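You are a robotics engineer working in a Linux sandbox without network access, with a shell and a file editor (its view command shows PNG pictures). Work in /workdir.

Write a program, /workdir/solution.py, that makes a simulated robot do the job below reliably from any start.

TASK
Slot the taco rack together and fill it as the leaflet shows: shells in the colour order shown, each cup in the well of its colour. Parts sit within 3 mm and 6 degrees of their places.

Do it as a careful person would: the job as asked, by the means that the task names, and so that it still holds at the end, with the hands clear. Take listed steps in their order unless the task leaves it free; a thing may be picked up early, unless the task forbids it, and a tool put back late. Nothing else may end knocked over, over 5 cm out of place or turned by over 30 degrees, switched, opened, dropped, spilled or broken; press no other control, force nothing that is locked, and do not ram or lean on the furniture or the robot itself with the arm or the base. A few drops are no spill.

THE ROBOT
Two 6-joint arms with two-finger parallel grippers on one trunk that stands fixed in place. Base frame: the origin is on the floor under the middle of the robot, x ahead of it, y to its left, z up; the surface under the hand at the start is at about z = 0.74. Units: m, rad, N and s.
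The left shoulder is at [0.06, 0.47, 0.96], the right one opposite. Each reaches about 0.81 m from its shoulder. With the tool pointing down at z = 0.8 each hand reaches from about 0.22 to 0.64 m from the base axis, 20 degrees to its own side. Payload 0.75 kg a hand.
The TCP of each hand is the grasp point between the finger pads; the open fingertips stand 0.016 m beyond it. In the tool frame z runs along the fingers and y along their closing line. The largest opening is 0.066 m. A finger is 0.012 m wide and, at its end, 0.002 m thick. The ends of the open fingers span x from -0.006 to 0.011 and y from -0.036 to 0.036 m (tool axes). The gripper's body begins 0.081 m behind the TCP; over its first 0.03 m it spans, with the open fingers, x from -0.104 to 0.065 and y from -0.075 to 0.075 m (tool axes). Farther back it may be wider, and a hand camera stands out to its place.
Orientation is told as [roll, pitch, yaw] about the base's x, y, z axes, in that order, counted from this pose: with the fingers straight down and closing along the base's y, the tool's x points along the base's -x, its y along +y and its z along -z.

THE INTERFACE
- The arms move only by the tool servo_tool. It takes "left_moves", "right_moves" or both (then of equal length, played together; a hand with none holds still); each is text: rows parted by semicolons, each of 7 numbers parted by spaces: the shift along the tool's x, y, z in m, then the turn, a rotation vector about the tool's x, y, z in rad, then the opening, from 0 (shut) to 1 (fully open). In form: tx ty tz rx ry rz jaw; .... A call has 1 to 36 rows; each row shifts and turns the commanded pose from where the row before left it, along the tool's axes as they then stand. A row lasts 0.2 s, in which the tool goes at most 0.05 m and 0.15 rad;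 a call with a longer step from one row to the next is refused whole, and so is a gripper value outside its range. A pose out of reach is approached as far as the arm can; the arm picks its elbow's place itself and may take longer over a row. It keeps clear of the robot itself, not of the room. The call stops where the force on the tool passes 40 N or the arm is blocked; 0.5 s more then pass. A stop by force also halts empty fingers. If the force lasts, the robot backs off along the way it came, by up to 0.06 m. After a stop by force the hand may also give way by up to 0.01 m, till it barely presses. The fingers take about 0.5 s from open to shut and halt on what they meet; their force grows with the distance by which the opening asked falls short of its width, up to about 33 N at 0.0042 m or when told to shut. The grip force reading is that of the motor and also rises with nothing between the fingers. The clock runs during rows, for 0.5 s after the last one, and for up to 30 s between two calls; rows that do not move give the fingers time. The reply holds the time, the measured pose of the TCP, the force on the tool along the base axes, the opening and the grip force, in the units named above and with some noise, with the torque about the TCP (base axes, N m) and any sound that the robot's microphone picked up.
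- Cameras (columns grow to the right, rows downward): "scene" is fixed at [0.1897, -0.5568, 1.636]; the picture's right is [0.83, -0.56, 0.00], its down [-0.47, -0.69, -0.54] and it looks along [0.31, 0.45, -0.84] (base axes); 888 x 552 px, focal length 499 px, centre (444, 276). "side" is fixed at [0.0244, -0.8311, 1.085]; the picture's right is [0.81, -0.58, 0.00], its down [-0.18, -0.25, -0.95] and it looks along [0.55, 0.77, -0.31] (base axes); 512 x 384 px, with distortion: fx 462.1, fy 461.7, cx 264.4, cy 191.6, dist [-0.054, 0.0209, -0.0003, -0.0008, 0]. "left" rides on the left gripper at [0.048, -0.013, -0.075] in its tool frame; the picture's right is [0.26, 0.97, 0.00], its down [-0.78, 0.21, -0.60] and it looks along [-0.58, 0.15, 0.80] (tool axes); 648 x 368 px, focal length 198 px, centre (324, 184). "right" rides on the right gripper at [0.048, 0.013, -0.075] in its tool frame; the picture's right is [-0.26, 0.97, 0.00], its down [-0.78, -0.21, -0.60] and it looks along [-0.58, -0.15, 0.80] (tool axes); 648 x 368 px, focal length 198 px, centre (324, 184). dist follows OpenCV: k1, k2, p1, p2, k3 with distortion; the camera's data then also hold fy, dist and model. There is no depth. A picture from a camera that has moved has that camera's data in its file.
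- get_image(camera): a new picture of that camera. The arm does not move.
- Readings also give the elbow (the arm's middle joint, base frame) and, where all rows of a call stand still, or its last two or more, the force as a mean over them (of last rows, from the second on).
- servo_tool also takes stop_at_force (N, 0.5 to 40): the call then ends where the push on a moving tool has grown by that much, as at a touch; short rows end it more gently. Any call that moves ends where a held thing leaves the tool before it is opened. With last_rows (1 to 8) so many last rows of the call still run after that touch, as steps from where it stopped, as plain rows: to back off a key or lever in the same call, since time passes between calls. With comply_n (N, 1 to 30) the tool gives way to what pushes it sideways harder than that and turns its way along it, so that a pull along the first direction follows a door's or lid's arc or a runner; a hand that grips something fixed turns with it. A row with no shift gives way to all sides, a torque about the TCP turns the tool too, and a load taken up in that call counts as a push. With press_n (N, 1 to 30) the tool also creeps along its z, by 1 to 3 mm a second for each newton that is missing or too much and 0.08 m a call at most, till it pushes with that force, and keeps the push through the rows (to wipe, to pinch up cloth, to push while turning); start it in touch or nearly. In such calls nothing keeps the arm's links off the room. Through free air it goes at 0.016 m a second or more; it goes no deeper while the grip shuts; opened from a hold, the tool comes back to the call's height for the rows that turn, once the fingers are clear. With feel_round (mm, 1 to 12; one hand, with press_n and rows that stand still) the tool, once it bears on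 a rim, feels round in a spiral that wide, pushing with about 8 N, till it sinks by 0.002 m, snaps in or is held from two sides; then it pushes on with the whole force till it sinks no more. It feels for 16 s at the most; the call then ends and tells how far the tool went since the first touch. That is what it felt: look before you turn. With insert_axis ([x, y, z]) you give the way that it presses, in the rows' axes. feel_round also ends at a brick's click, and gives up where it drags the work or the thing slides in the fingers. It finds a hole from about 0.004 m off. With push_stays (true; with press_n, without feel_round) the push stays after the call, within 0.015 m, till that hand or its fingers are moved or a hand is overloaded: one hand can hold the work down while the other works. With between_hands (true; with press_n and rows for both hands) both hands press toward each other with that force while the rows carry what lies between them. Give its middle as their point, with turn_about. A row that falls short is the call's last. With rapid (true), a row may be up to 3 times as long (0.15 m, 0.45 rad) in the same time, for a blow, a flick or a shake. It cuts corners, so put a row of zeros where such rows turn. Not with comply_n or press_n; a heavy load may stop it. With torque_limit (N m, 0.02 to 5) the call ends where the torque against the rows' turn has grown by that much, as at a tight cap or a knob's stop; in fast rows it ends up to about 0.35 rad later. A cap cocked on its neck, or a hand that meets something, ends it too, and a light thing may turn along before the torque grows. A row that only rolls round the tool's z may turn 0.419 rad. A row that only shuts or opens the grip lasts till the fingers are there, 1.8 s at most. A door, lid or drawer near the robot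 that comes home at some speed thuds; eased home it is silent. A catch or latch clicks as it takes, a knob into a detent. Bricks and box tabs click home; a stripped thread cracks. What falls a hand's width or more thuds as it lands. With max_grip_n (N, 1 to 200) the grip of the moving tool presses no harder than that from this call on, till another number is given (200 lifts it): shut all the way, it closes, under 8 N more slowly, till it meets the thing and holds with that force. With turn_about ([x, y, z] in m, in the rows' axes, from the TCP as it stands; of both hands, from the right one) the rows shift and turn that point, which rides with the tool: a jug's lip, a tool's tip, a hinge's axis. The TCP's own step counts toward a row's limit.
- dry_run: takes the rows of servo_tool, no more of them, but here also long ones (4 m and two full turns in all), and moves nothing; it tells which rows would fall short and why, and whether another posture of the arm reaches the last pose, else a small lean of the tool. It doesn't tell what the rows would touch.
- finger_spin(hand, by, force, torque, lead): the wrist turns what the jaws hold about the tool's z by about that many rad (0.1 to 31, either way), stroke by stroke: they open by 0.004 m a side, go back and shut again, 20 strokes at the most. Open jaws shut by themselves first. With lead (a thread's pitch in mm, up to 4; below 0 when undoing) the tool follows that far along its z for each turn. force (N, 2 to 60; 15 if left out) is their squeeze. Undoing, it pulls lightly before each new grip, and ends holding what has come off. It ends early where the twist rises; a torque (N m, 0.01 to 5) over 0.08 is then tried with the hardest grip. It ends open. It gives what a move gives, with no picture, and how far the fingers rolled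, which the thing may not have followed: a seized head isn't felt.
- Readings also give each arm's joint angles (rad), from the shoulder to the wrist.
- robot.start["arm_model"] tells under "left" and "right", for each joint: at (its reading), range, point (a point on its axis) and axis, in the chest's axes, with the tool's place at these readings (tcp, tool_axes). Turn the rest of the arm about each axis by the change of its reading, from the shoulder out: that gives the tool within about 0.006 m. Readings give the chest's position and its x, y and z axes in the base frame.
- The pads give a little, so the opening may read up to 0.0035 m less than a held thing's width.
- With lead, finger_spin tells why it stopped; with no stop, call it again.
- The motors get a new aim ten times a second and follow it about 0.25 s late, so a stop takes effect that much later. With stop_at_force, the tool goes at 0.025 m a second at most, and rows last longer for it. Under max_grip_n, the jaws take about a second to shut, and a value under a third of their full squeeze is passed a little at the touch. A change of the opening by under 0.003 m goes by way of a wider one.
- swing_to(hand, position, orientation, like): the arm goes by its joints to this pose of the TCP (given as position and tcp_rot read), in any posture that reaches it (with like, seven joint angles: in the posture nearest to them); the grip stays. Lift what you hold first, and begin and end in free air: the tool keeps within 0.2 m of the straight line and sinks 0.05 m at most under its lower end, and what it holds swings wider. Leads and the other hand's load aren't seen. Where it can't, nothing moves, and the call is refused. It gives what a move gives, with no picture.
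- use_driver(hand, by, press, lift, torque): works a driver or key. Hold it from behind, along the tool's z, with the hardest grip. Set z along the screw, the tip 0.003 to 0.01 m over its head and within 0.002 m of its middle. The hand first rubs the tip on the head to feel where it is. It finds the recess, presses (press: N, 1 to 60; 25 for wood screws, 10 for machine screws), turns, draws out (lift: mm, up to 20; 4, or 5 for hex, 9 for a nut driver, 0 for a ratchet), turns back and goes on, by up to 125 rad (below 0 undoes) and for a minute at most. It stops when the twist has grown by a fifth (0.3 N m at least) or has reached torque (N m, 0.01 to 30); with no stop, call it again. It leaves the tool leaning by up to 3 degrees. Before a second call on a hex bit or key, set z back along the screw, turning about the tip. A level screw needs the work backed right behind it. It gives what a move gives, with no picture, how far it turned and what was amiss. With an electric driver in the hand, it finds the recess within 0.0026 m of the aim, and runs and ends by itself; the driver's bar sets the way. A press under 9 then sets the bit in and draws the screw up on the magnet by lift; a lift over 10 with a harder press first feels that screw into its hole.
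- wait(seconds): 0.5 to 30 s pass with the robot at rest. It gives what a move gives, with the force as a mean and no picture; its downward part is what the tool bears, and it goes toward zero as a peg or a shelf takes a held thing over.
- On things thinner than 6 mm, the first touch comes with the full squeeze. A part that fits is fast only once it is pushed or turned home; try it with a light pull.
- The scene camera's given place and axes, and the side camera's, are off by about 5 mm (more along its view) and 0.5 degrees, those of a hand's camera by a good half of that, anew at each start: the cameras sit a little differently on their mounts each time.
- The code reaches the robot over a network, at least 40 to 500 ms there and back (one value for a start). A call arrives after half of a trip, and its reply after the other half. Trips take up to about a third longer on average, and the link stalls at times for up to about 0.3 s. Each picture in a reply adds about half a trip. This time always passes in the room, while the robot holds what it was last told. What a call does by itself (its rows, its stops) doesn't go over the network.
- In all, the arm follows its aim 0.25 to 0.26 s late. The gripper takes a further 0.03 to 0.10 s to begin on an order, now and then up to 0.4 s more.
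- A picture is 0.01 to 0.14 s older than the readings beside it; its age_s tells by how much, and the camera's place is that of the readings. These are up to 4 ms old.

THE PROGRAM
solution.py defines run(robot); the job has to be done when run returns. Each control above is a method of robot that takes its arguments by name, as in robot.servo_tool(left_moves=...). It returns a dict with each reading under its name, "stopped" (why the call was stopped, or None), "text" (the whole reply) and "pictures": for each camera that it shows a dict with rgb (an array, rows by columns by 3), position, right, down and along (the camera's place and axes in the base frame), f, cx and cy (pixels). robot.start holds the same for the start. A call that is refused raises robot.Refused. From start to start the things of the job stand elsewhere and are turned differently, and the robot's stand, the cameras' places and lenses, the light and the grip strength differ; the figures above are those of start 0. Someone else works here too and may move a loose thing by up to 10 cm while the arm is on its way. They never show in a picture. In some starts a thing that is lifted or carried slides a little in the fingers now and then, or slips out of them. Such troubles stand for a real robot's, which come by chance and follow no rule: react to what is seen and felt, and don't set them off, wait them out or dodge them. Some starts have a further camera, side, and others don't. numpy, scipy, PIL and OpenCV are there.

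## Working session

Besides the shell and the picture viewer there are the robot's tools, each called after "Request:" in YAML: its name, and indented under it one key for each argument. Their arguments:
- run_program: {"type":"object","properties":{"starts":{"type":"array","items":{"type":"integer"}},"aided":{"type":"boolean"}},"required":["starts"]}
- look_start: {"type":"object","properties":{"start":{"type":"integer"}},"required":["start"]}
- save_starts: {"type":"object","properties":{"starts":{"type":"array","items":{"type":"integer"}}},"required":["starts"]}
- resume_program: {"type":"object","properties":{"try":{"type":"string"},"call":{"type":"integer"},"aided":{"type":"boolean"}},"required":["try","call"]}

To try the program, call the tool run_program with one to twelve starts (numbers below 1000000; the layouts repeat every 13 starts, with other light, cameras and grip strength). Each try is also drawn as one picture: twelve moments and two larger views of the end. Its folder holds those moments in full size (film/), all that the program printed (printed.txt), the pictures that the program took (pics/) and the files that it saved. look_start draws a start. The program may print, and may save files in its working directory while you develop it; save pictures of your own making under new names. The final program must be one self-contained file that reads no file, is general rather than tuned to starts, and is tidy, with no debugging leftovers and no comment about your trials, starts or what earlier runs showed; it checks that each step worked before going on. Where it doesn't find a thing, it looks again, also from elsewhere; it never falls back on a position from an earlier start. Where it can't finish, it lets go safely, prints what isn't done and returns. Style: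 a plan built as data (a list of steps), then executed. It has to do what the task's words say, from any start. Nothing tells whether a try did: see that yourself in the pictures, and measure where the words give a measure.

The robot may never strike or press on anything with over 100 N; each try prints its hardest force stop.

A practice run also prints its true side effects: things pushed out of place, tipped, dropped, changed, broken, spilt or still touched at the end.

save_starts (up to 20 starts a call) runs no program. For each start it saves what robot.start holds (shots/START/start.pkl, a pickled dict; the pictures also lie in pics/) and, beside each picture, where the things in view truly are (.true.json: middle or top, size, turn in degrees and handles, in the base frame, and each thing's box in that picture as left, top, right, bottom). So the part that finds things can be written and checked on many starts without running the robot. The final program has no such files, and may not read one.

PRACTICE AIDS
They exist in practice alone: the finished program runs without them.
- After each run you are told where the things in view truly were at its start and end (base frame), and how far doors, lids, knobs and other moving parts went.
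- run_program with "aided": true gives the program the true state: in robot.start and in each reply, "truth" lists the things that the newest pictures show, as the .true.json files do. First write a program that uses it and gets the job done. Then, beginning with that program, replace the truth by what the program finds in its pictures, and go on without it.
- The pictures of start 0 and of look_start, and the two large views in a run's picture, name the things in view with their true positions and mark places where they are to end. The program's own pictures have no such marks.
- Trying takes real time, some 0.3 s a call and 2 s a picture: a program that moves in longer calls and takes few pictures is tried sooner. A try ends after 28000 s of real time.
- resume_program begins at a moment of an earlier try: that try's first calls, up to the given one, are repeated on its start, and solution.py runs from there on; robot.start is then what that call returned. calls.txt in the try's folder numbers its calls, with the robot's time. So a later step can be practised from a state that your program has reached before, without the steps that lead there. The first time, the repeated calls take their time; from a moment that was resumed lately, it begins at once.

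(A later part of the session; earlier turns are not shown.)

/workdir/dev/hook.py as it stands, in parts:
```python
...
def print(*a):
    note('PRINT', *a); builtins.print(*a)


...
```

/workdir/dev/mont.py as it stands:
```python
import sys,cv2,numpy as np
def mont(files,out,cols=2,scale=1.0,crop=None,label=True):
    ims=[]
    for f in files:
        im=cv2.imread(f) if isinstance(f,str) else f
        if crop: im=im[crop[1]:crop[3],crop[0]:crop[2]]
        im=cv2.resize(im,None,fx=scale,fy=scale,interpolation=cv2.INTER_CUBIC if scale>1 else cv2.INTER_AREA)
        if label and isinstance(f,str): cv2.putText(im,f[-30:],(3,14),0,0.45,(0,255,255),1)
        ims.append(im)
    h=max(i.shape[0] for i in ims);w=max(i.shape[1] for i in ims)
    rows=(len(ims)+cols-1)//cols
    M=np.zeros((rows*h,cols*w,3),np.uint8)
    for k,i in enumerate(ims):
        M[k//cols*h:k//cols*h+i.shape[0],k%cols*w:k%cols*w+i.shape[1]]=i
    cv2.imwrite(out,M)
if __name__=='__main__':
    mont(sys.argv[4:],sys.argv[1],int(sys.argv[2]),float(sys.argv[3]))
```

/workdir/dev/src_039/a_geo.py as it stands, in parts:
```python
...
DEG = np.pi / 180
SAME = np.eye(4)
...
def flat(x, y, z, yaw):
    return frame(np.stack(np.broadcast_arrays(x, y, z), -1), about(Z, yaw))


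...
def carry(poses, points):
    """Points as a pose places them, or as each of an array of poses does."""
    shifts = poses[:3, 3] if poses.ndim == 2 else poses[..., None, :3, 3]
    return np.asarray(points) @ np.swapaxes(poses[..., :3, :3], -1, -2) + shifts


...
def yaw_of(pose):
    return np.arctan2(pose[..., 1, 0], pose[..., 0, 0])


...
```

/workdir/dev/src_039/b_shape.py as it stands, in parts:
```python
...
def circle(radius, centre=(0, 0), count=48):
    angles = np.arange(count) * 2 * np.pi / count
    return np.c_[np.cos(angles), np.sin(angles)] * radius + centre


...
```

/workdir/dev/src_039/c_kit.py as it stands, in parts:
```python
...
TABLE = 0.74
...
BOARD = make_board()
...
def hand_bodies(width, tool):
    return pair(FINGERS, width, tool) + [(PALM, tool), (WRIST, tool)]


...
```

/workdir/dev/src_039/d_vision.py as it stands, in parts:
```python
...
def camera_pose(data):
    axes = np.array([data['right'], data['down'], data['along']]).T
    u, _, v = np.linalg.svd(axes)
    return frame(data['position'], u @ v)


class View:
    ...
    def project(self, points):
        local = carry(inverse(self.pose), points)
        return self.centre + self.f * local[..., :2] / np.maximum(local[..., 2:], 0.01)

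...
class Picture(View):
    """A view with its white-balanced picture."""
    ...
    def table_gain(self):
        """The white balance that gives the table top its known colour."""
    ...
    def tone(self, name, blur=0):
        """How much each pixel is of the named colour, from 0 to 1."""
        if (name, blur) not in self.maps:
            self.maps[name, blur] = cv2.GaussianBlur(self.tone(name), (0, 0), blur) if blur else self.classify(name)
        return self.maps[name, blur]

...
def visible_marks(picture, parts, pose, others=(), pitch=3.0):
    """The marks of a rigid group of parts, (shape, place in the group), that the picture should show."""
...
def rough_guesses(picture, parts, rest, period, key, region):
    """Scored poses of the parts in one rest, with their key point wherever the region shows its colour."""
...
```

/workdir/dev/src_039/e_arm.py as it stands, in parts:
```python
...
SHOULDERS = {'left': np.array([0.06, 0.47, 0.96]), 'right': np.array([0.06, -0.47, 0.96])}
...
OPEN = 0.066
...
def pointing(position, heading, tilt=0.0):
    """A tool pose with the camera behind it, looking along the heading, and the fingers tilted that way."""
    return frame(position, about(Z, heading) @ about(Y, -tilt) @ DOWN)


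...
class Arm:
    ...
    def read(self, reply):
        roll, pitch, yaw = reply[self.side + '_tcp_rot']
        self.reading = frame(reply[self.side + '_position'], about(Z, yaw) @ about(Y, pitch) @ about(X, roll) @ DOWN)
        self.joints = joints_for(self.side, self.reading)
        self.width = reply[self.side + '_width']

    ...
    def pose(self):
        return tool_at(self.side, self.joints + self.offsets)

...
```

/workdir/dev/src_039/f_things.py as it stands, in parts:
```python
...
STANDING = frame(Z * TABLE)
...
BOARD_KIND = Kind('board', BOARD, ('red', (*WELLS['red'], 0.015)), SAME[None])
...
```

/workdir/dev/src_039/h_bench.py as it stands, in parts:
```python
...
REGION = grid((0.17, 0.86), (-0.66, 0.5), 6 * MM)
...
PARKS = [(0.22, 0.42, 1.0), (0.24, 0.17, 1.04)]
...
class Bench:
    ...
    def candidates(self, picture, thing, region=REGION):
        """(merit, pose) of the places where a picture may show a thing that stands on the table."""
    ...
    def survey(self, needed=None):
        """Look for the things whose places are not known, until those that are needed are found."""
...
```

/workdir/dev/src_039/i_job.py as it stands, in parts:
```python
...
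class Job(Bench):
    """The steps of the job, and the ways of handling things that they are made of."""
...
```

```bash
cd /workdir/dev; export OMP_NUM_THREADS=1 OPENBLAS_NUM_THREADS=1; cat ck.py; echo ----; cat sv.py; echo ----; cat dev/src/e_arm.py 2>/dev/null; grep -n "def look" -A22 src/e_arm.py; cat ed.py; python mont.py /tmp/m.png 2 1 ../runs/040_start238/pics/{003_scene,007_scene,013_left,016_left,019_right,022_right}.png
```

```text
exec(open('/workdir/dev/tp.py').read().split("if __name__")[0])
class R0:
    blank = dict(rgb=np.zeros((4, 4, 3), np.uint8), f=1, cx=1, cy=1, position=Z, right=X, down=Y, along=Z)
    start={'pictures': {c: None for c in ('scene', 'left', 'right')}}
for c in R0.start['pictures']: R0.start['pictures'][c]=R0.blank
for s in SHOULDERS: R0.start.update({s + '_position': X, s + '_tcp_rot': X, s + '_width': 0})
def job_at(run,call=None):
    C=pickle.load(open(f'/workdir/runs/{run}/checks.pkl','rb')); call=max(c for c in C if call is None or c<=call); d=pickle.loads(C[call]); job=Job(R0)
    ref = lambda b: None if b is None else job.arms[b] if isinstance(b, str) else job.things[b]
    for s, a in job.arms.items():
        vars(a).update(d['arms'][s]); a.lens = View(SAME, *d['lens'][s])
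    for t, (p, b, l) in zip(job.things, d['things']): t.place, t.bearer, t.lost = p, ref(b), l
    job.scene_pose, job.filled = d['scene_pose'], {k: ref(t) for k, t in d['filled'].items()}
    print('ck',call,d['step']); return job
----
"""variants of the seated measurement"""
exec(open('/workdir/dev/sc.py').read())
import types,copy
RACK=[(s.kind.shape,s.place) for s in RACK_SEATS]
def prep(c,rng,mode):
    v=c['views'][-1]; job=Job.__new__(Job); job.things=[Thing(KINDS[n],p) for n,p in v['things']]; job.board=job.things[0]
    for t in job.things[1:]: t.put(t.pose,job.board)
    th=job.things[v['thing']]; P=cp(c); b=job.board.pose; plates=[t for t in job.things if t.kind in(FOOT_KIND,RAIL_KIND)]
    for p,w in zip(P,c['views']):
        hand=p.pose@inverse(drawn_mount(w['camera'])); slack=np.c_[freedom(b,b,NEARLY),freedom(b,hand,[.7*MM]*3+[.25*DEG]*3)*1.5]
        st=b@frame(rng.normal(0,1e-3,3)*(1,1,.5))
        if mode=='board': a=refine(p,[(BOARD,SAME)],st,slack,None,job.bodies(job.board))
        else:
            a=refine(p,[(BOARD,SAME)]+RACK,st,slack,None,job.bodies(job.board,*plates))
            if mode=='then': a=refine(p,[(BOARD,SAME)],st,slack,a.pose,job.bodies(job.board),(2,2,1.5,1.5))
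        good=a.support>.55 and a.count>25
        if good: p.pose=b@inverse(a.pose)@p.pose
        p.tie_to(b,a.slack if good else slack)
    seat=next(s for s in SEATS if s.name==c['seat'])
    off=inverse(seat.place)@th.place; th.place=seat.place@flat(*(off[:2,3]+rng.normal(0,1,2)*(1.5e-3,.7e-3)),0,yaw_of(off))
    return job,th,P,seat
def vA(job,th,P):
    for _ in range(2): f=job.measure(th,P,freedom(th.pose,th.pose,SEATED))
    return f.pose
def indep(job,th,P,free,sizes=(4*MM,2*MM,1e-5,2*DEG,1e-4,1*DEG),rounds=1):
    pose=th.pose
    for _ in range(rounds):
        slack=freedom(pose,pose,sizes); W=np.zeros((2,2)); s=np.zeros(2)
        for p in P:
            f=refine(p,[(th.kind.shape,SAME)],pose,np.c_[slack,p.slack_at(pose)*free],None,job.bodies(th),(7,6,5,4,3,2.5,2,2,1.5,1.5))
            if f.support>.4 and f.count>15:
                u=np.c_[f.slack,p.slack_at(pose)][:2]; w=np.linalg.inv(u@u.T); W+=w; s+=w@(carry(f.pose,th.kind.middle)-carry(pose,th.kind.middle))[:2]
        if W.any(): pose=frame(np.r_[np.linalg.solve(W,s),0])@pose
    return pose
VAR=dict(A=vA,B=lambda *a:indep(*a,0),B2=lambda *a:indep(*a,0,rounds=2),C=lambda *a:indep(*a,1))
if len(sys.argv)>2: exec(open(sys.argv[2]).read())
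O=[]
for i,c in enumerate(scases()[int(sys.argv[1])::2]):
    if abs(c['true']).max()>5 or c['when']=='review' and i%2: continue
    for mode in globals().get('MODES',('board','then')):
        job,th,P,seat=prep(c,np.random.default_rng(i),mode); pl=th.place
        for k,f in VAR.items():
            th.place=pl; q=f(job,th,P); O.append((c['run'],c['call'],c['when'],mode+k,(carry(inverse(job.board.pose)@q,seat.kind.middle)-seat.place[:3,3])[:2]*1e3-c['true']))
pickle.dump(O,open('/tmp/sv_%s.pkl'%sys.argv[1],'wb'))
----
252:    def look(self):
253-        reply = self.robot.get_image(camera=self.side)
254-        data, camera = reply['pictures'][self.side], self.pose @ self.mount
255-        blockers = [*pair(FINGERS, self.width, self.pose), TRUNK]
256-        if self.gain is None:
257-            self.gain = Picture(data, camera, blockers=blockers).table_gain()
258-        return Picture(data, camera, self.gain, blockers)
259-
260-    def wobble(self, pose, scale=1.0):
261-        """How far a pose that this hand's camera sees may be off through the hand's own pose."""
262-        return freedom(pose, self.pose, [0.7 * MM] * 3 + [0.25 * DEG] * 3) * scale
263-
264-
265-def find_mount(side, pictures, widths):
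266-    """Where a camera truly sits on its hand, from the fingers in its pictures; also the share of edges that agree."""
267-    drawn_at, fits = drawn_mount(side), []
268-    shifts = np.array(list(itertools.product(np.arange(-11, 11.1) * MM, repeat=3)))
269-    scores = -0.002 * (shifts ** 2).sum(1) / (3 * MM) ** 2
270-    for picture, width in zip(pictures, widths):
271-        picture.pose, picture.blockers = drawn_at, []
272-        marks = visible_marks(picture, pair(FINGER_EDGES, width), SAME, pitch=8.0)
273-        pixels, normals = picture.project(marks.point + shifts[:, None]), cast(picture, marks, SAME)[1]
274-        scores += contrast(picture, marks, pixels, normals, 3).mean(1) / len(pictures)
def ed(f,*pairs):
    p='/workdir/dev/'+(f if '/' in f or f.endswith('.py') else 'src/'+{'a':'a_geo','b':'b_shape','c':'c_kit','d':'d_vision','e':'e_arm','f':'f_things','g':'g_plan','h':'h_bench','i':'i_job'}[f]+'.py')
    s=open(p).read()
    for a,b in zip(pairs[::2],pairs[1::2]):
        if isinstance(a,tuple):
            assert s.count(a[0])==1,(f,a[0],s.count(a[0])); i=s.index(a[0]); j=s.index(a[1],i+1) if a[1] else len(s); s=s[:i]+b+s[j:]
        else:
            assert s.count(a)==1,(f,a,s.count(a)); s=s.replace(a,b)
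    open(p,'w').write(s)
```

View /tmp/m.png

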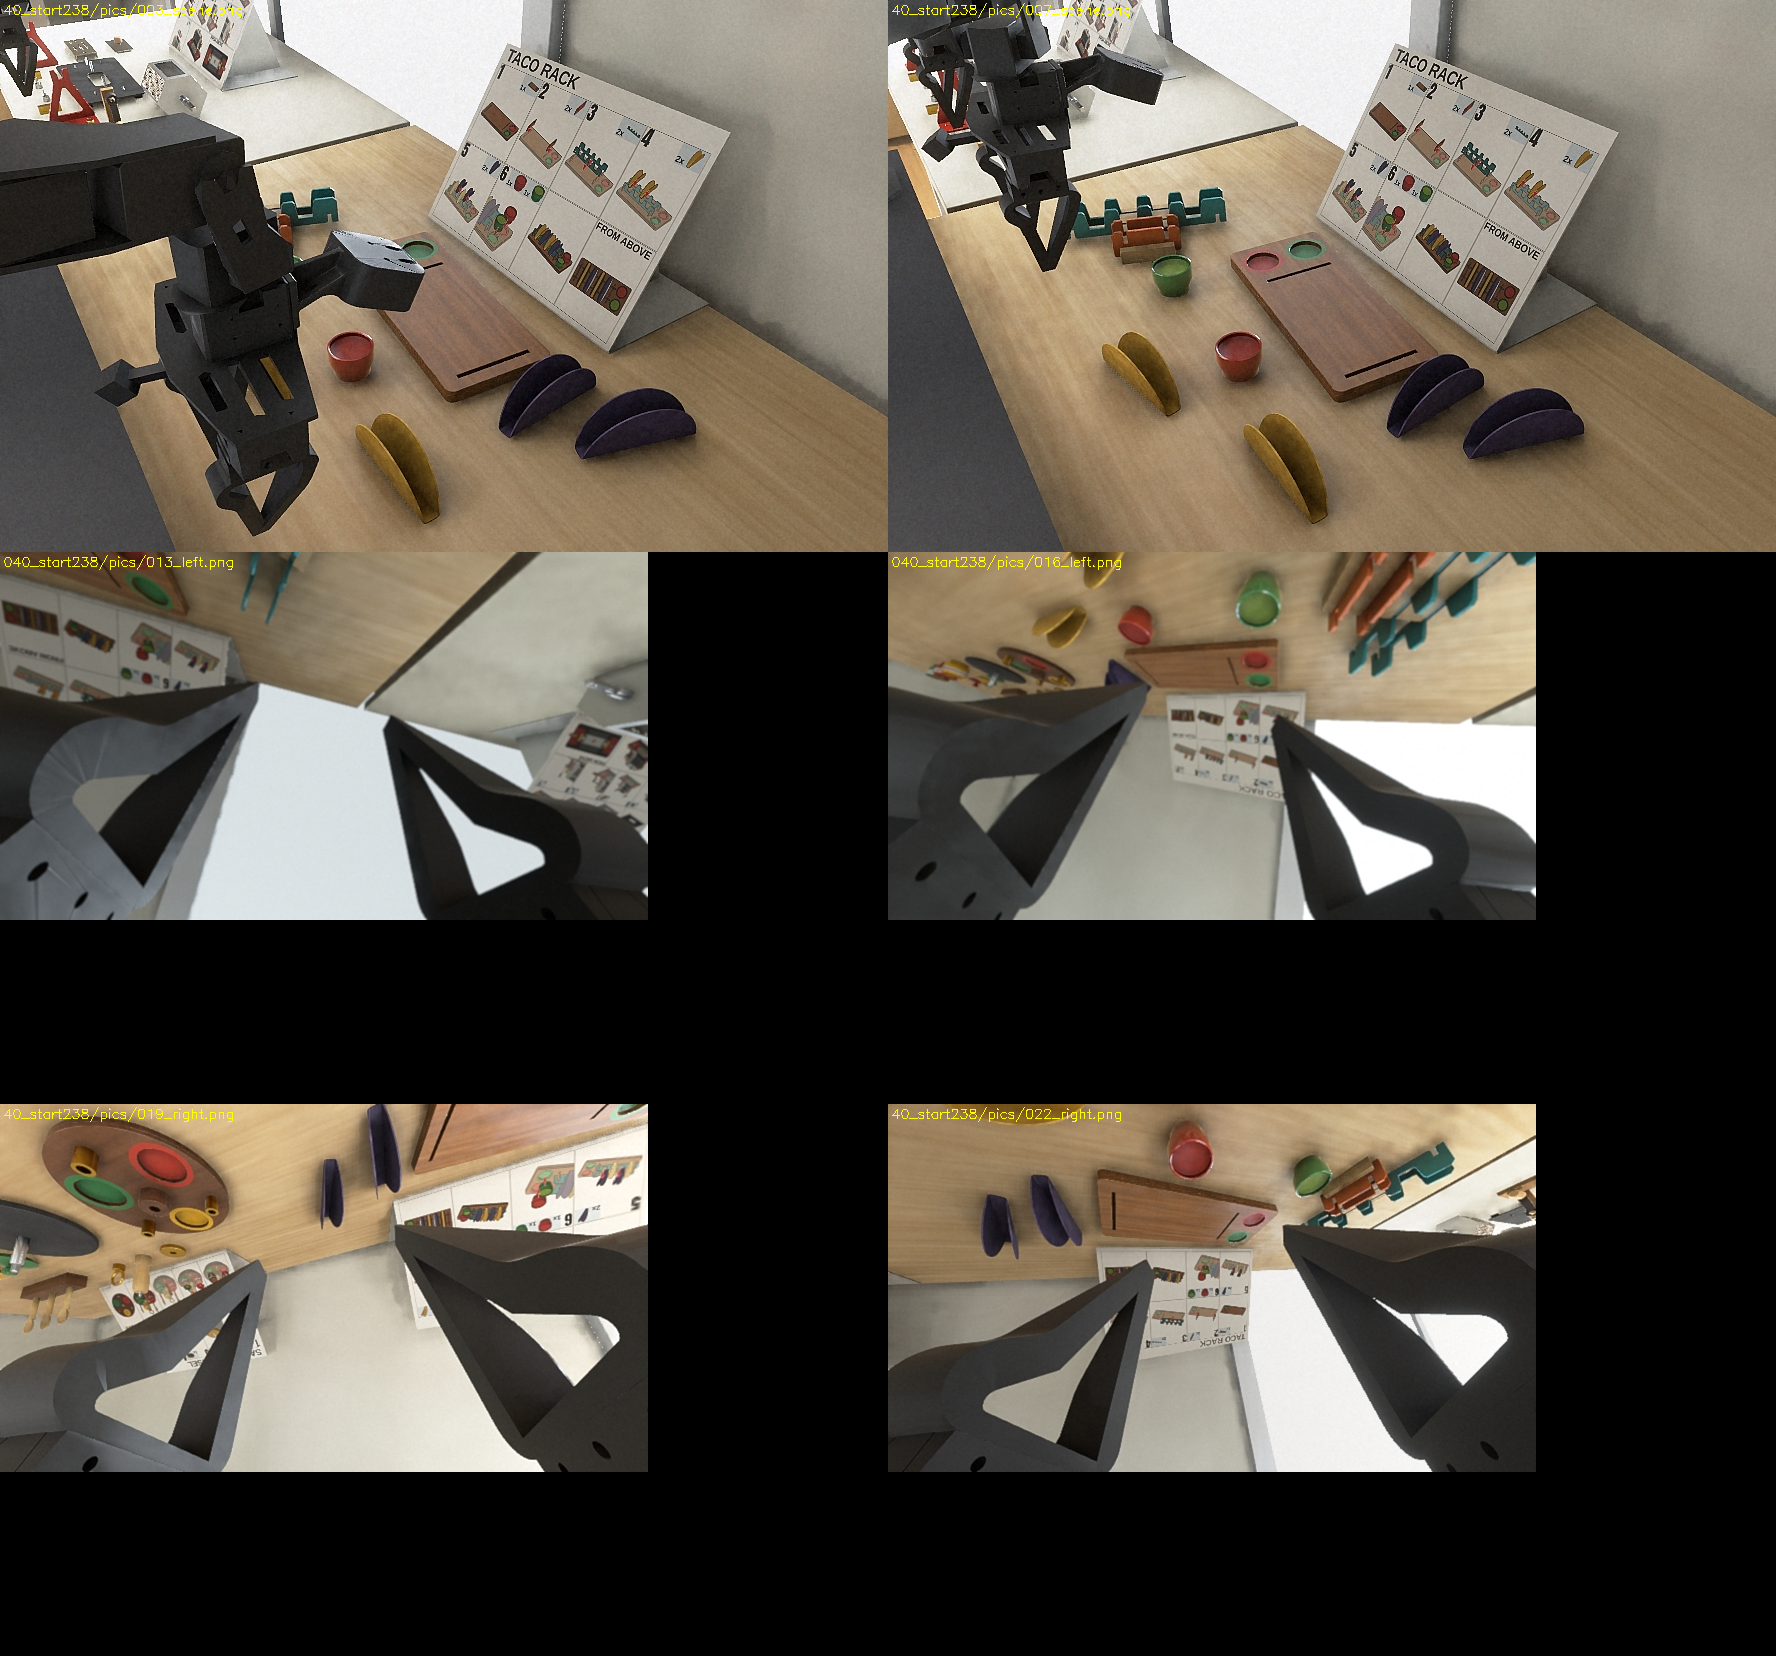

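```bash
cd /workdir/dev; export OMP_NUM_THREADS=1 OPENBLAS_NUM_THREADS=1; cat > of.py <<'E'
"""offline helpers on saved pictures"""
import glob,json,sys,pickle,time
exec(''.join(open(f).read() for f in sorted(glob.glob((globals().get('SRC') or '/workdir/dev/src')+'/*.py'))))
np.set_printoptions(linewidth=200,suppress=True,precision=2)
def load(f):
    j=json.load(open(f[:-4]+'.json')); j['rgb']=cv2.imread(f)[...,::-1].copy(); return j
class R0:
    blank = dict(rgb=np.zeros((4, 4, 3), np.uint8), f=1, cx=1, cy=1, position=Z, right=X, down=Y, along=Z)
    start={'pictures': {}}
for c in ('scene','left','right'): R0.start['pictures'][c]=R0.blank
for s in SHOULDERS: R0.start.update({s + '_position': X, s + '_tcp_rot': X, s + '_width': 0})
def scene(f):
    d=load(f); p=camera_pose(d); return Picture(d,p,Picture(d,p).table_gain())
def draw(pic,bodies,name,scale=1,crop=None,base=None):
    im=np.clip((pic.rgb if base is None else base)*255,0,255).astype(np.uint8)
    im=cv2.cvtColor(im,cv2.COLOR_GRAY2BGR) if im.ndim==2 else im[...,::-1].copy()
    im=cv2.resize(im,None,fx=scale,fy=scale,interpolation=cv2.INTER_CUBIC)
    for k,(sh,po) in enumerate(bodies):
        m=visible_marks(pic,[(sh,SAME)],po,pitch=2)
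        for u in pic.project(carry(po,m.point)): cv2.circle(im,tuple(int(v) for v in u*scale),1 if scale>2 else 0,[(255,255,0),(0,255,0),(255,0,255),(0,255,255)][k%4],-1)
    if crop: im=im[crop[1]*scale:crop[3]*scale,crop[0]*scale:crop[2]*scale]
    if name: cv2.imwrite(name,im)
    return im
E
cat > t.py <<'E'
exec(open('of.py').read())
pic=scene('../runs/040_start238/pics/007_scene.png'); job=Job(R0); print(pic.f,pic.pose[:3,3],pic.pose[:3,2])
for m,p in job.candidates(pic,job.board): print(m,p[:2,3],yaw_of(p)/DEG)
g=sorted(rough_guesses(pic,[(BOARD,SAME)],STANDING,(0,2*np.pi),BOARD_KIND.key,REGION),key=lambda g:-g[0])
for s,p in g[:12]: print(round(s,2),p[:2,3],round(yaw_of(p)/DEG))
T=flat(.594,-.055,TABLE,85*DEG)
from mont import mont
mont([draw(pic,[(BOARD,T)],None),draw(pic,[(BOARD,T)],None,base=pic.tone('wood')),draw(pic,[],None,base=pic.tone('red')),draw(pic,[],None,base=pic.tone('green'))],'/tmp/m.png',2)
E
python t.py
```

```text
736.5 [ 0.16 -0.73  1.34] [ 0.45  0.7  -0.55]
0.825148449538894 [ 0.59 -0.04] 85.36234643646988
0.5495493953988966 [ 0.61 -0.03] 89.67521659758609
0.3757939897481803 [ 0.56 -0.03] 72.25501977458477
0.5 [ 0.59 -0.03] 86
0.45 [ 0.59 -0.03] 86
0.42 [ 0.6  -0.04] 83
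0.42 [ 0.59 -0.03] 83
0.35 [ 0.59 -0.03] 90
0.32 [ 0.58 -0.03] 79
0.28 [ 0.59 -0.03] 90
0.28 [ 0.62 -0.03] 94
0.27 [ 0.59 -0.04] 79
0.25 [ 0.57 -0.03] 75
0.22 [ 0.62 -0.03] 98
0.2 [ 0.58 -0.04] 75
```

View /tmp/m.png

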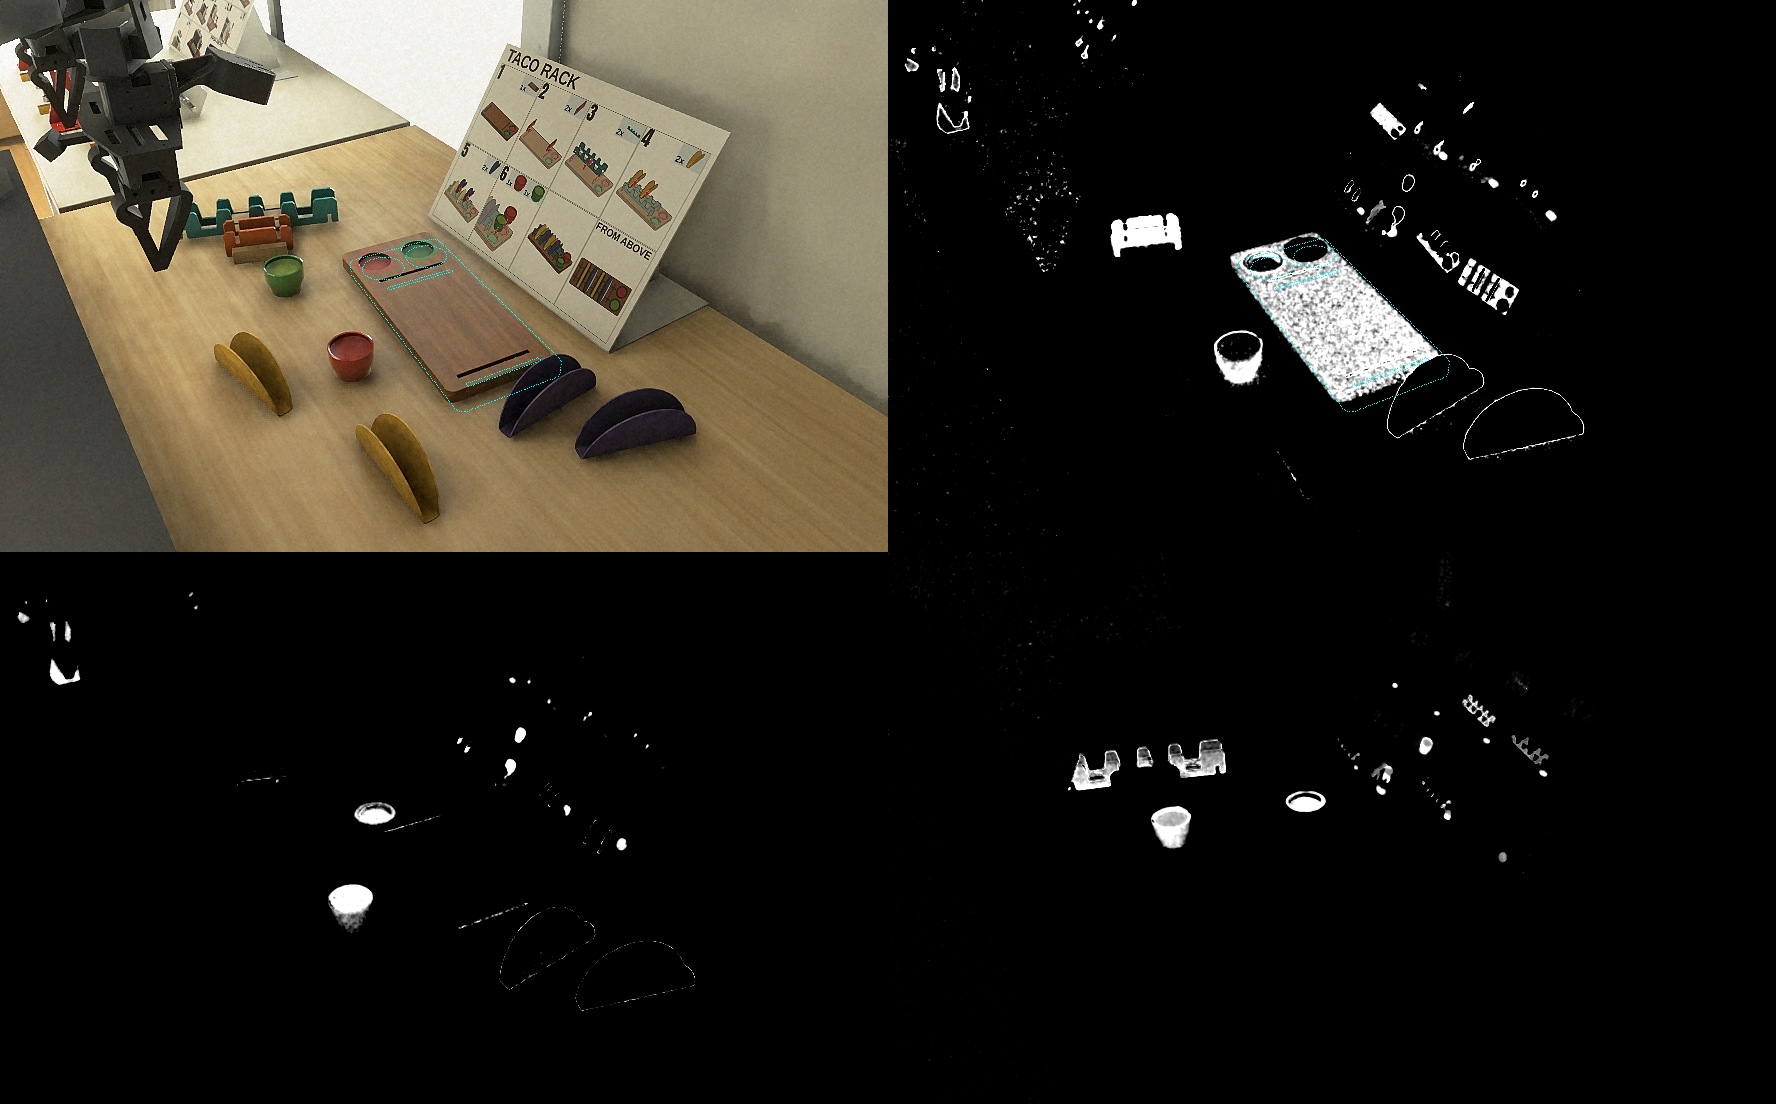

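```bash
cd /workdir/dev; export OMP_NUM_THREADS=1 OPENBLAS_NUM_THREADS=1; cat > t.py <<'E'
exec(open('of.py').read())
job=Job(R0)
def outl():
    for k,n in enumerate(('003','007')):
        p=scene(f'../runs/040_start238/pics/{n}_scene.png')
        p.blockers=[b for s in SHOULDERS for b in hand_bodies(OPEN,pointing(np.multiply(PARKS[k],(1,job.arms[s].sign,1)),0))]
        yield p
        print([(t.kind.name,(t.pose[:2,3]*100).round().tolist()) for t in job.things if not t.lost])
job.outlooks=outl
c=job.candidates
def cc(p,t,*a):
    r=c(p,t,*a); print('  ',t.kind.name,[(round(m,2),(q[:2,3]*100).round().tolist()) for m,q in r]); return r
job.candidates=cc
try: job.survey([job.board])
except Trouble as e: print(e)
E
python t.py; cat ../runs/040_start235/printed.txt; ls ../runs/040_start235/pics/*.png | tail -70 | xargs -n1 basename | tr '\n' ' '
```

```text
   board [(np.float64(0.31), [59.0, -8.0]), (np.float64(0.0), [40.0, 7.0]), (np.float64(0.04), [59.0, -5.0])]
   holder [(np.float64(0.1), [50.0, 27.0]), (np.float64(0.27), [47.0, 24.0]), (np.float64(0.17), [50.0, 22.0])]
   turntable [(np.float64(0.47), [56.0, -12.0]), (np.float64(0.36), [61.0, -11.0]), (np.float64(0.24), [59.0, -8.0])]
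   leaflet [(np.float64(0.48), [72.0, -2.0]), (np.float64(0.41), [63.0, -8.0]), (np.float64(0.43), [86.0, 5.0])]
   yellow shell [(np.float64(0.78), [40.0, -26.0]), (np.float64(0.45), [39.0, -30.0]), (np.float64(0.53), [38.0, -22.0]), (np.float64(0.0), [35.0, -4.0]), (np.float64(0.4), [42.0, -20.0])]
   purple shell [(np.float64(0.85), [60.0, -27.0]), (np.float64(0.8), [65.0, -36.0]), (np.float64(0.31), [64.0, -24.0]), (np.float64(0.32), [54.0, -29.0]), (np.float64(0.39), [64.0, -27.0])]
   red cup [(np.float64(0.0), [44.0, -8.0])]
   green cup [(np.float64(0.29), [58.0, 29.0]), (np.float64(0.27), [64.0, 9.0]), (np.float64(0.0), [76.0, 8.0])]
[('turntable', [56.0, -12.0]), ('leaflet', [72.0, -2.0]), ('cross foot', [900.0, -5.0]), ('cross foot', [900.0, -2.0]), ('notched rail', [900.0, 2.0]), ('notched rail', [900.0, 5.0]), ('yellow shell', [40.0, -26.0]), ('purple shell', [60.0, -27.0]), ('purple shell', [65.0, -36.0])]
   board [(np.float64(0.76), [59.0, -4.0]), (np.float64(0.76), [59.0, -3.0]), (np.float64(0.37), [57.0, -3.0])]
   holder [(np.float64(0.68), [46.0, 28.0]), (np.float64(0.34), [51.0, 27.0]), (np.float64(0.14), [43.0, 21.0])]
   yellow shell [(np.float64(0.79), [33.0, -4.0]), (np.float64(0.8), [40.0, -26.0]), (np.float64(0.28), [39.0, -31.0]), (np.float64(0.38), [33.0, -10.0]), (np.float64(0.43), [31.0, -1.0])]
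   red cup [(np.float64(0.76), [44.0, -8.0]), (np.float64(0.22), [56.0, 7.0]), (np.float64(0.12), [44.0, 26.0])]
   green cup [(np.float64(0.73), [44.0, 13.0]), (np.float64(0.03), [39.0, 32.0]), (np.float64(0.02), [58.0, 29.0]), (np.float64(0.37), [63.0, 7.0]), (np.float64(0.0), [76.0, 9.0])]
[('holder', [46.0, 28.0]), ('turntable', [56.0, -12.0]), ('leaflet', [72.0, -2.0]), ('cross foot', [44.0, 23.0]), ('cross foot', [45.0, 27.0]), ('notched rail', [46.0, 30.0]), ('notched rail', [48.0, 33.0]), ('yellow shell', [40.0, -26.0]), ('yellow shell', [33.0, -4.0]), ('purple shell', [60.0, -27.0]), ('purple shell', [65.0, -36.0]), ('red cup', [44.0, -8.0]), ('green cup', [44.0, 13.0])]
not found: board
slide the board to where the rack can be built: the left arm stopped: stopped in row 9 (left hand): the held thing left the tool; the commanded pose is now the measured one
set in the red cup: the red cup does not sit well
set in the red cup: the red cup does not sit well
The taco rack is built and filled.
669_left.png 670_right.png 672_left.png 673_right.png 676_left.png 677_right.png 679_left.png 680_right.png 681_right.png 688_left.png 689_right.png 694_left.png 696_right.png 697_left.png 698_right.png 701_right.png 703_right.png 709_right.png 712_left.png 713_left.png 714_right.png 717_left.png 718_right.png 720_left.png 721_right.png 723_left.png 724_right.png 725_right.png 731_left.png 732_right.png 734_right.png 736_right.png 743_right.png 749_left.png 750_left.png 751_right.png 755_left.png 756_right.png 759_left.png 760_right.png 762_left.png 763_right.png 765_left.png 766_right.png 772_left.png 773_right.png 779_left.png 781_right.png 782_right.png 783_left.png 787_left.png 789_right.png 790_right.png 791_left.png 795_left.png 797_right.png 798_right.png 799_left.png 804_left.png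 806_right.png 807_left.png 808_right.png 812_left.png 814_right.png 815_left.png 816_right.png 821_left.png 824_right.png 825_left.png 826_right.png 
```

```bash
cd /workdir/dev; python mont.py /tmp/m.png 4 0.75 ../runs/040_start235/pics/{669_left,670_right,672_left,673_right,676_left,677_right,679_left,680_right,688_left,689_right,697_left,698_right,713_left,714_right,717_left,718_right,720_left,721_right,724_right,725_right,731_left,732_right,815_left,816_right}.png; sed -n 625,700p ../runs/040_start235/calls.txt | tr '\n' ';' | cut -c1-2500
```

```text
625 1336.8 s get_image;626 1342.6 s servo_tool;627 1342.8 s get_image;628 1343.0 s get_image;629 1346.6 s get_image;630 1348.5 s servo_tool;631 1350.2 s servo_tool;632 1351.4 s servo_tool;633 1352.5 s servo_tool;634 1354.8 s servo_tool;635 1354.9 s get_image;636 1355.2 s get_image;637 1361.7 s servo_tool;638 1368.4 s servo_tool;639 1375.3 s servo_tool;640 1383.6 s servo_tool;641 1383.7 s get_image;642 1391.4 s servo_tool;643 1391.6 s get_image;644 1393.2 s get_image;645 1393.4 s get_image;646 1403.1 s servo_tool;647 1409.0 s servo_tool;648 1409.1 s get_image;649 1413.8 s servo_tool;650 1413.9 s get_image;651 1437.0 s servo_tool;652 1439.0 s servo_tool;653 1440.3 s servo_tool;654 1442.4 s servo_tool;655 1442.5 s get_image;656 1446.3 s servo_tool;657 1453.4 s servo_tool;658 1453.6 s get_image;659 1455.0 s get_image;660 1455.2 s get_image;661 1460.6 s servo_tool;662 1462.7 s servo_tool;663 1462.8 s get_image;664 1463.0 s get_image;665 1468.6 s servo_tool;666 1468.7 s get_image;667 1469.0 s get_image;668 1474.1 s servo_tool;669 1474.3 s get_image;670 1474.5 s get_image;671 1477.7 s get_image;672 1479.7 s servo_tool;673 1481.7 s servo_tool;674 1483.0 s servo_tool;675 1484.3 s servo_tool;676 1486.6 s servo_tool;677 1486.7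 s get_image;678 1487.1 s get_image;679 1495.3 s servo_tool;680 1495.4 s get_image;681 1497.7 s servo_tool;682 1497.8 s get_image;683 1500.4 s servo_tool;684 1502.4 s servo_tool;685 1504.5 s servo_tool;686 1506.6 s servo_tool;687 1508.3 s servo_tool;688 1510.4 s servo_tool;689 1510.5 s get_image;690 1517.7 s servo_tool;691 1525.7 s servo_tool;692 1527.5 s servo_tool;693 1534.7 s servo_tool;694 1534.8 s get_image;695 1536.7 s get_image;696 1537.0 s get_image;697 1542.2 s servo_tool;698 1544.2 s servo_tool;699 1546.3 s servo_tool;700 1546.4 s get_image;
```

View /tmp/m.png

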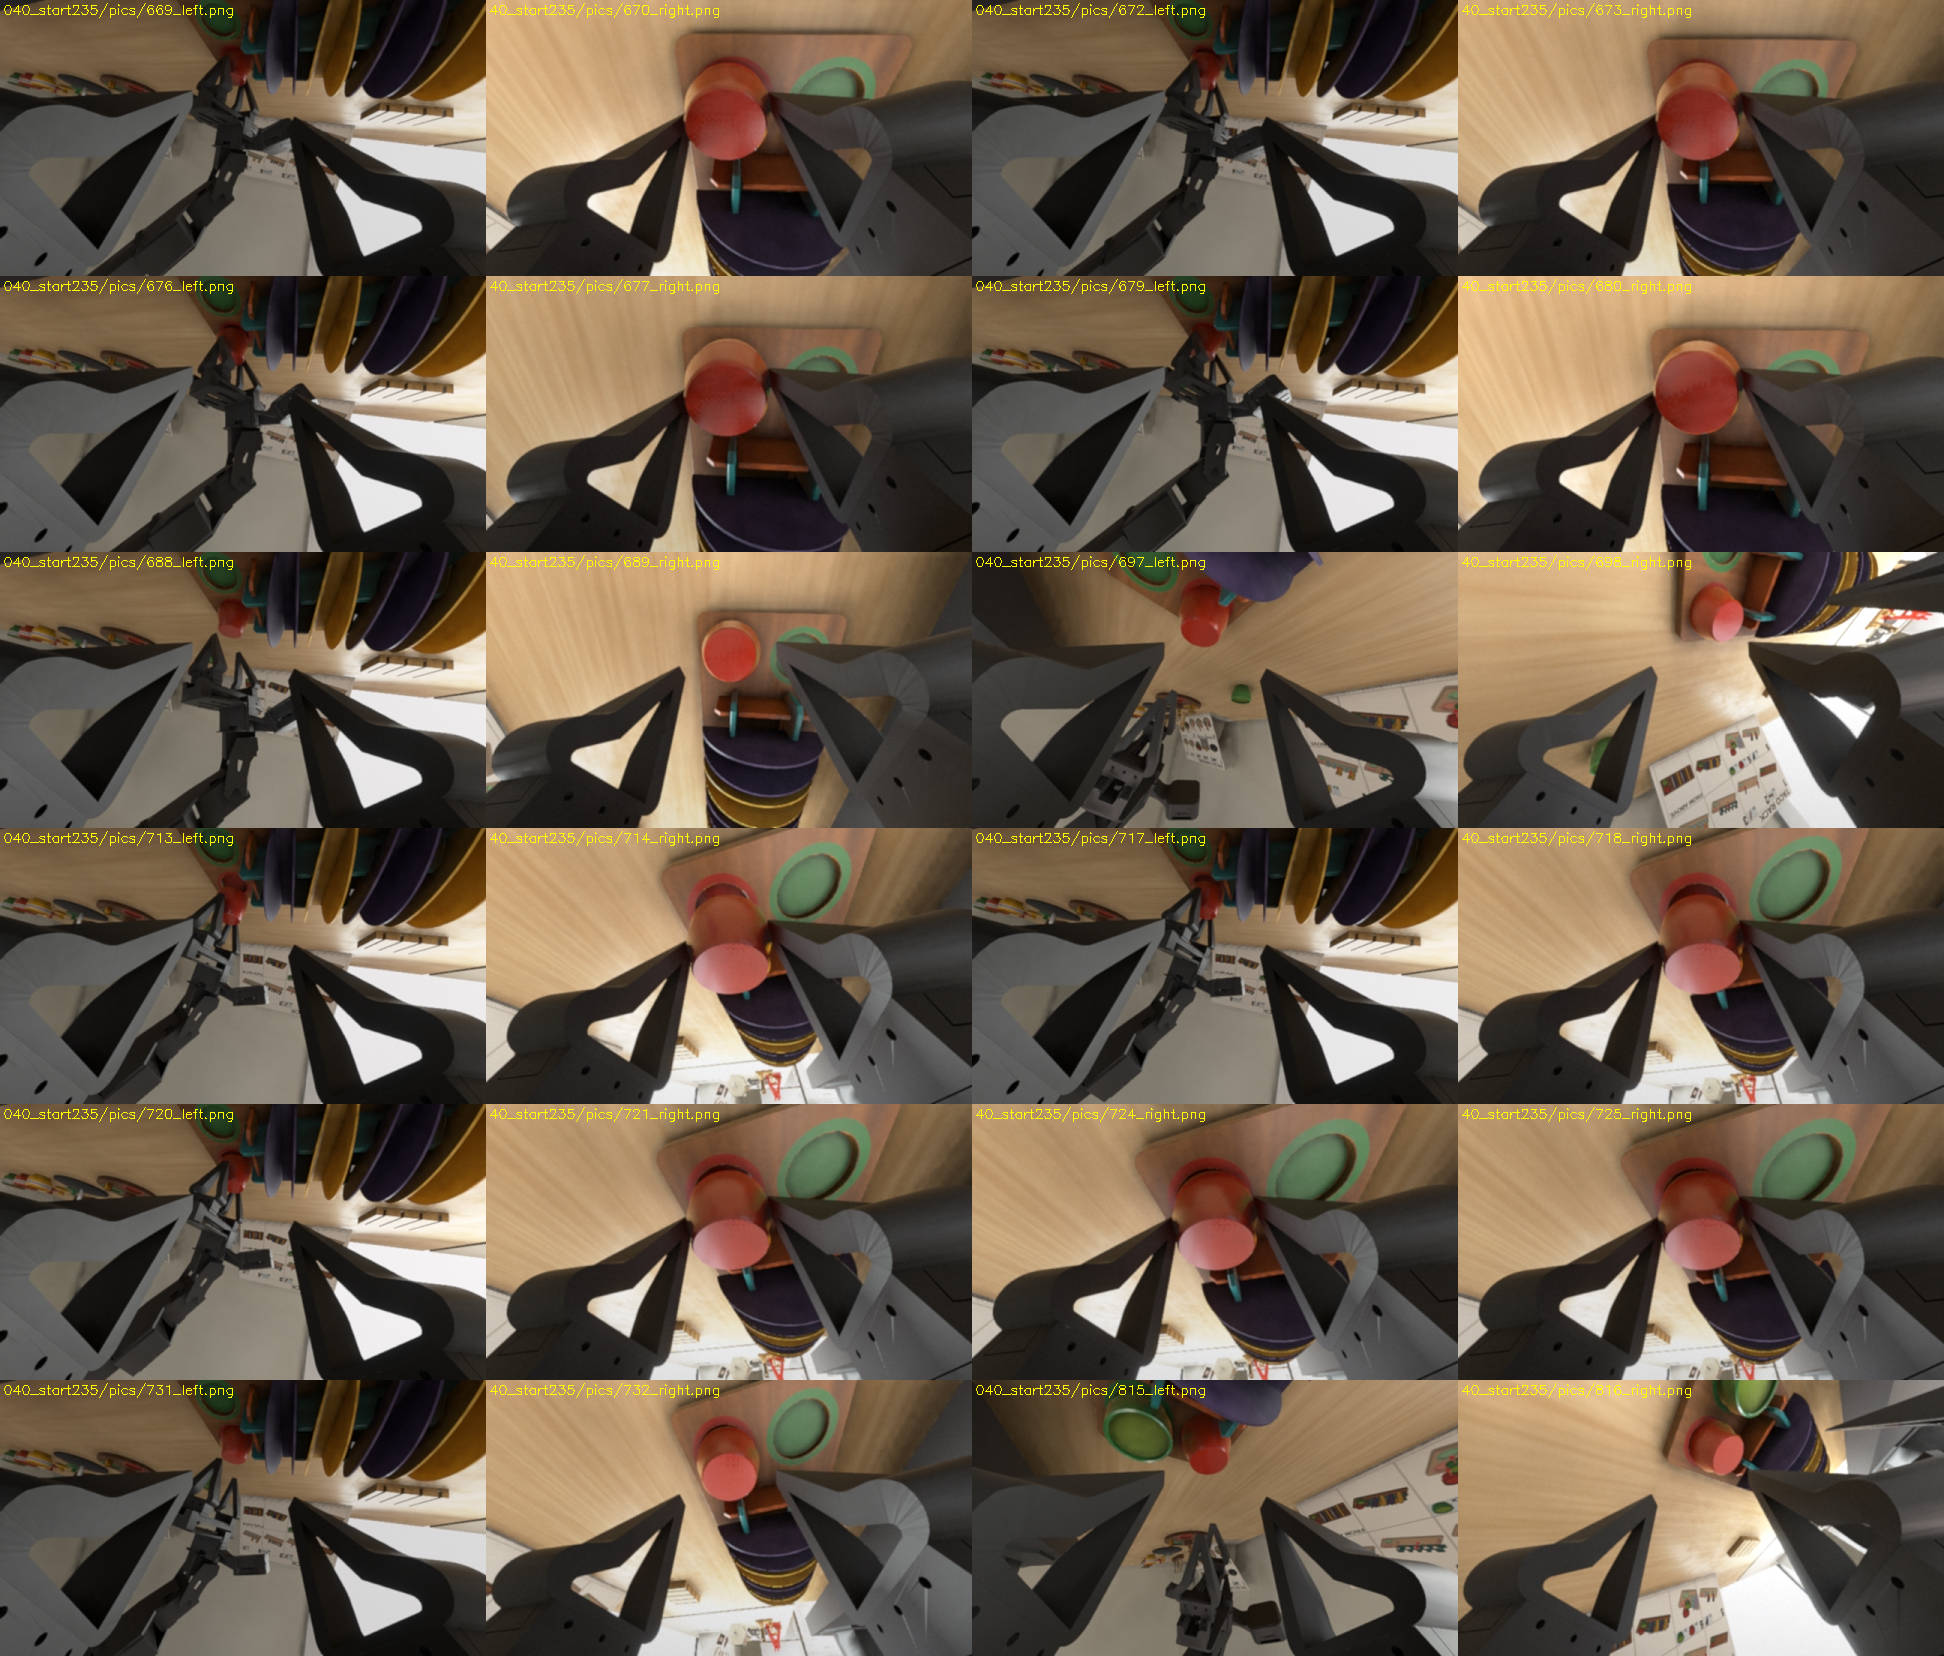

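```bash
cd /workdir; grep -H "left the tool\|did not come up\|not in the fingers" runs/03[0-9]_*/printed.txt runs/040_*/printed.txt | cut -c1-170; echo; grep -n "stop\|left the" runs/040_start235/calls.txt runs/040_start237/calls.txt | head; for r in runs/03[3-8]_*; do [ -f $r/notes.txt ] && grep -H -B3 "left the tool" $r/notes.txt | grep -v PRINT | cut -c1-200 | head -4; done
```

```text
runs/032_start147/printed.txt:slide the board to where the rack can be built: the left arm stopped: stopped in row 7 (left hand): the held thing left the tool; the comman
runs/032_start151/printed.txt:set in the red cup: the right arm stopped: stopped in row 7 (right hand): the held thing left the tool; the commanded pose is now the measur
runs/032_start152/printed.txt:set in the green cup: the left arm stopped: stopped in row 7 (left hand): the held thing left the tool; the commanded pose is now the measur
runs/034_start158/printed.txt:check a yellow shell in bay 3: the yellow shell did not come up
runs/034_start167/printed.txt:set in a yellow shell in bay 1: the yellow shell is not in the fingers
runs/034_start167/printed.txt:set in a yellow shell in bay 1: the yellow shell did not come up
runs/037_start203/printed.txt:set in a yellow shell in bay 3: the yellow shell did not come up
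runs/037_start206/printed.txt:set in a yellow shell in bay 1: the yellow shell is not in the fingers
runs/037_start207/printed.txt:slide the board to where the rack can be built: the right arm stopped: stopped in row 7 (right hand): the held thing left the tool; the comm
runs/037_start207/printed.txt:slide the board to where the rack can be built: the right arm stopped: stopped in row 7 (right hand): the held thing left the tool; the comm
runs/037_start207/printed.txt:set in the first rail: the left arm stopped: stopped in row 23 (left hand): the held thing left the tool; the commanded pose is now the meas
runs/040_start235/printed.txt:slide the board to where the rack can be built: the left arm stopped: stopped in row 9 (left hand): the held thing left the tool; the comman
runs/040_start237/printed.txt:set in the green cup: the right arm stopped: stopped in row 7 (right hand): the held thing left the tool; the commanded pose is now the meas

runs/037_start207/notes.txt-[97 246s]   fit r green cup merit 0.67 sup 0.70 100 [-0.3 -0.3 -0.3][-0. -0. -0.] T[1 6 0] y-0 t0
runs/037_start207/notes.txt-[100 253s]   settle r 3 [-0.6 -0.2 -1.3][-0.3 -0.1  0.1] bias [ 0.6 -1.   1.8][-0.1 -0.1  0.2]
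runs/037_start207/notes.txt-[102 257s]   shut 54.90 [-1.7  0.3  0.3][0.  0.2 0.2]
runs/037_start207/notes.txt:[103 260s] STOPPED stopped in row 7 (right hand): the held thing left the tool; the commanded pose is now the measured one
```

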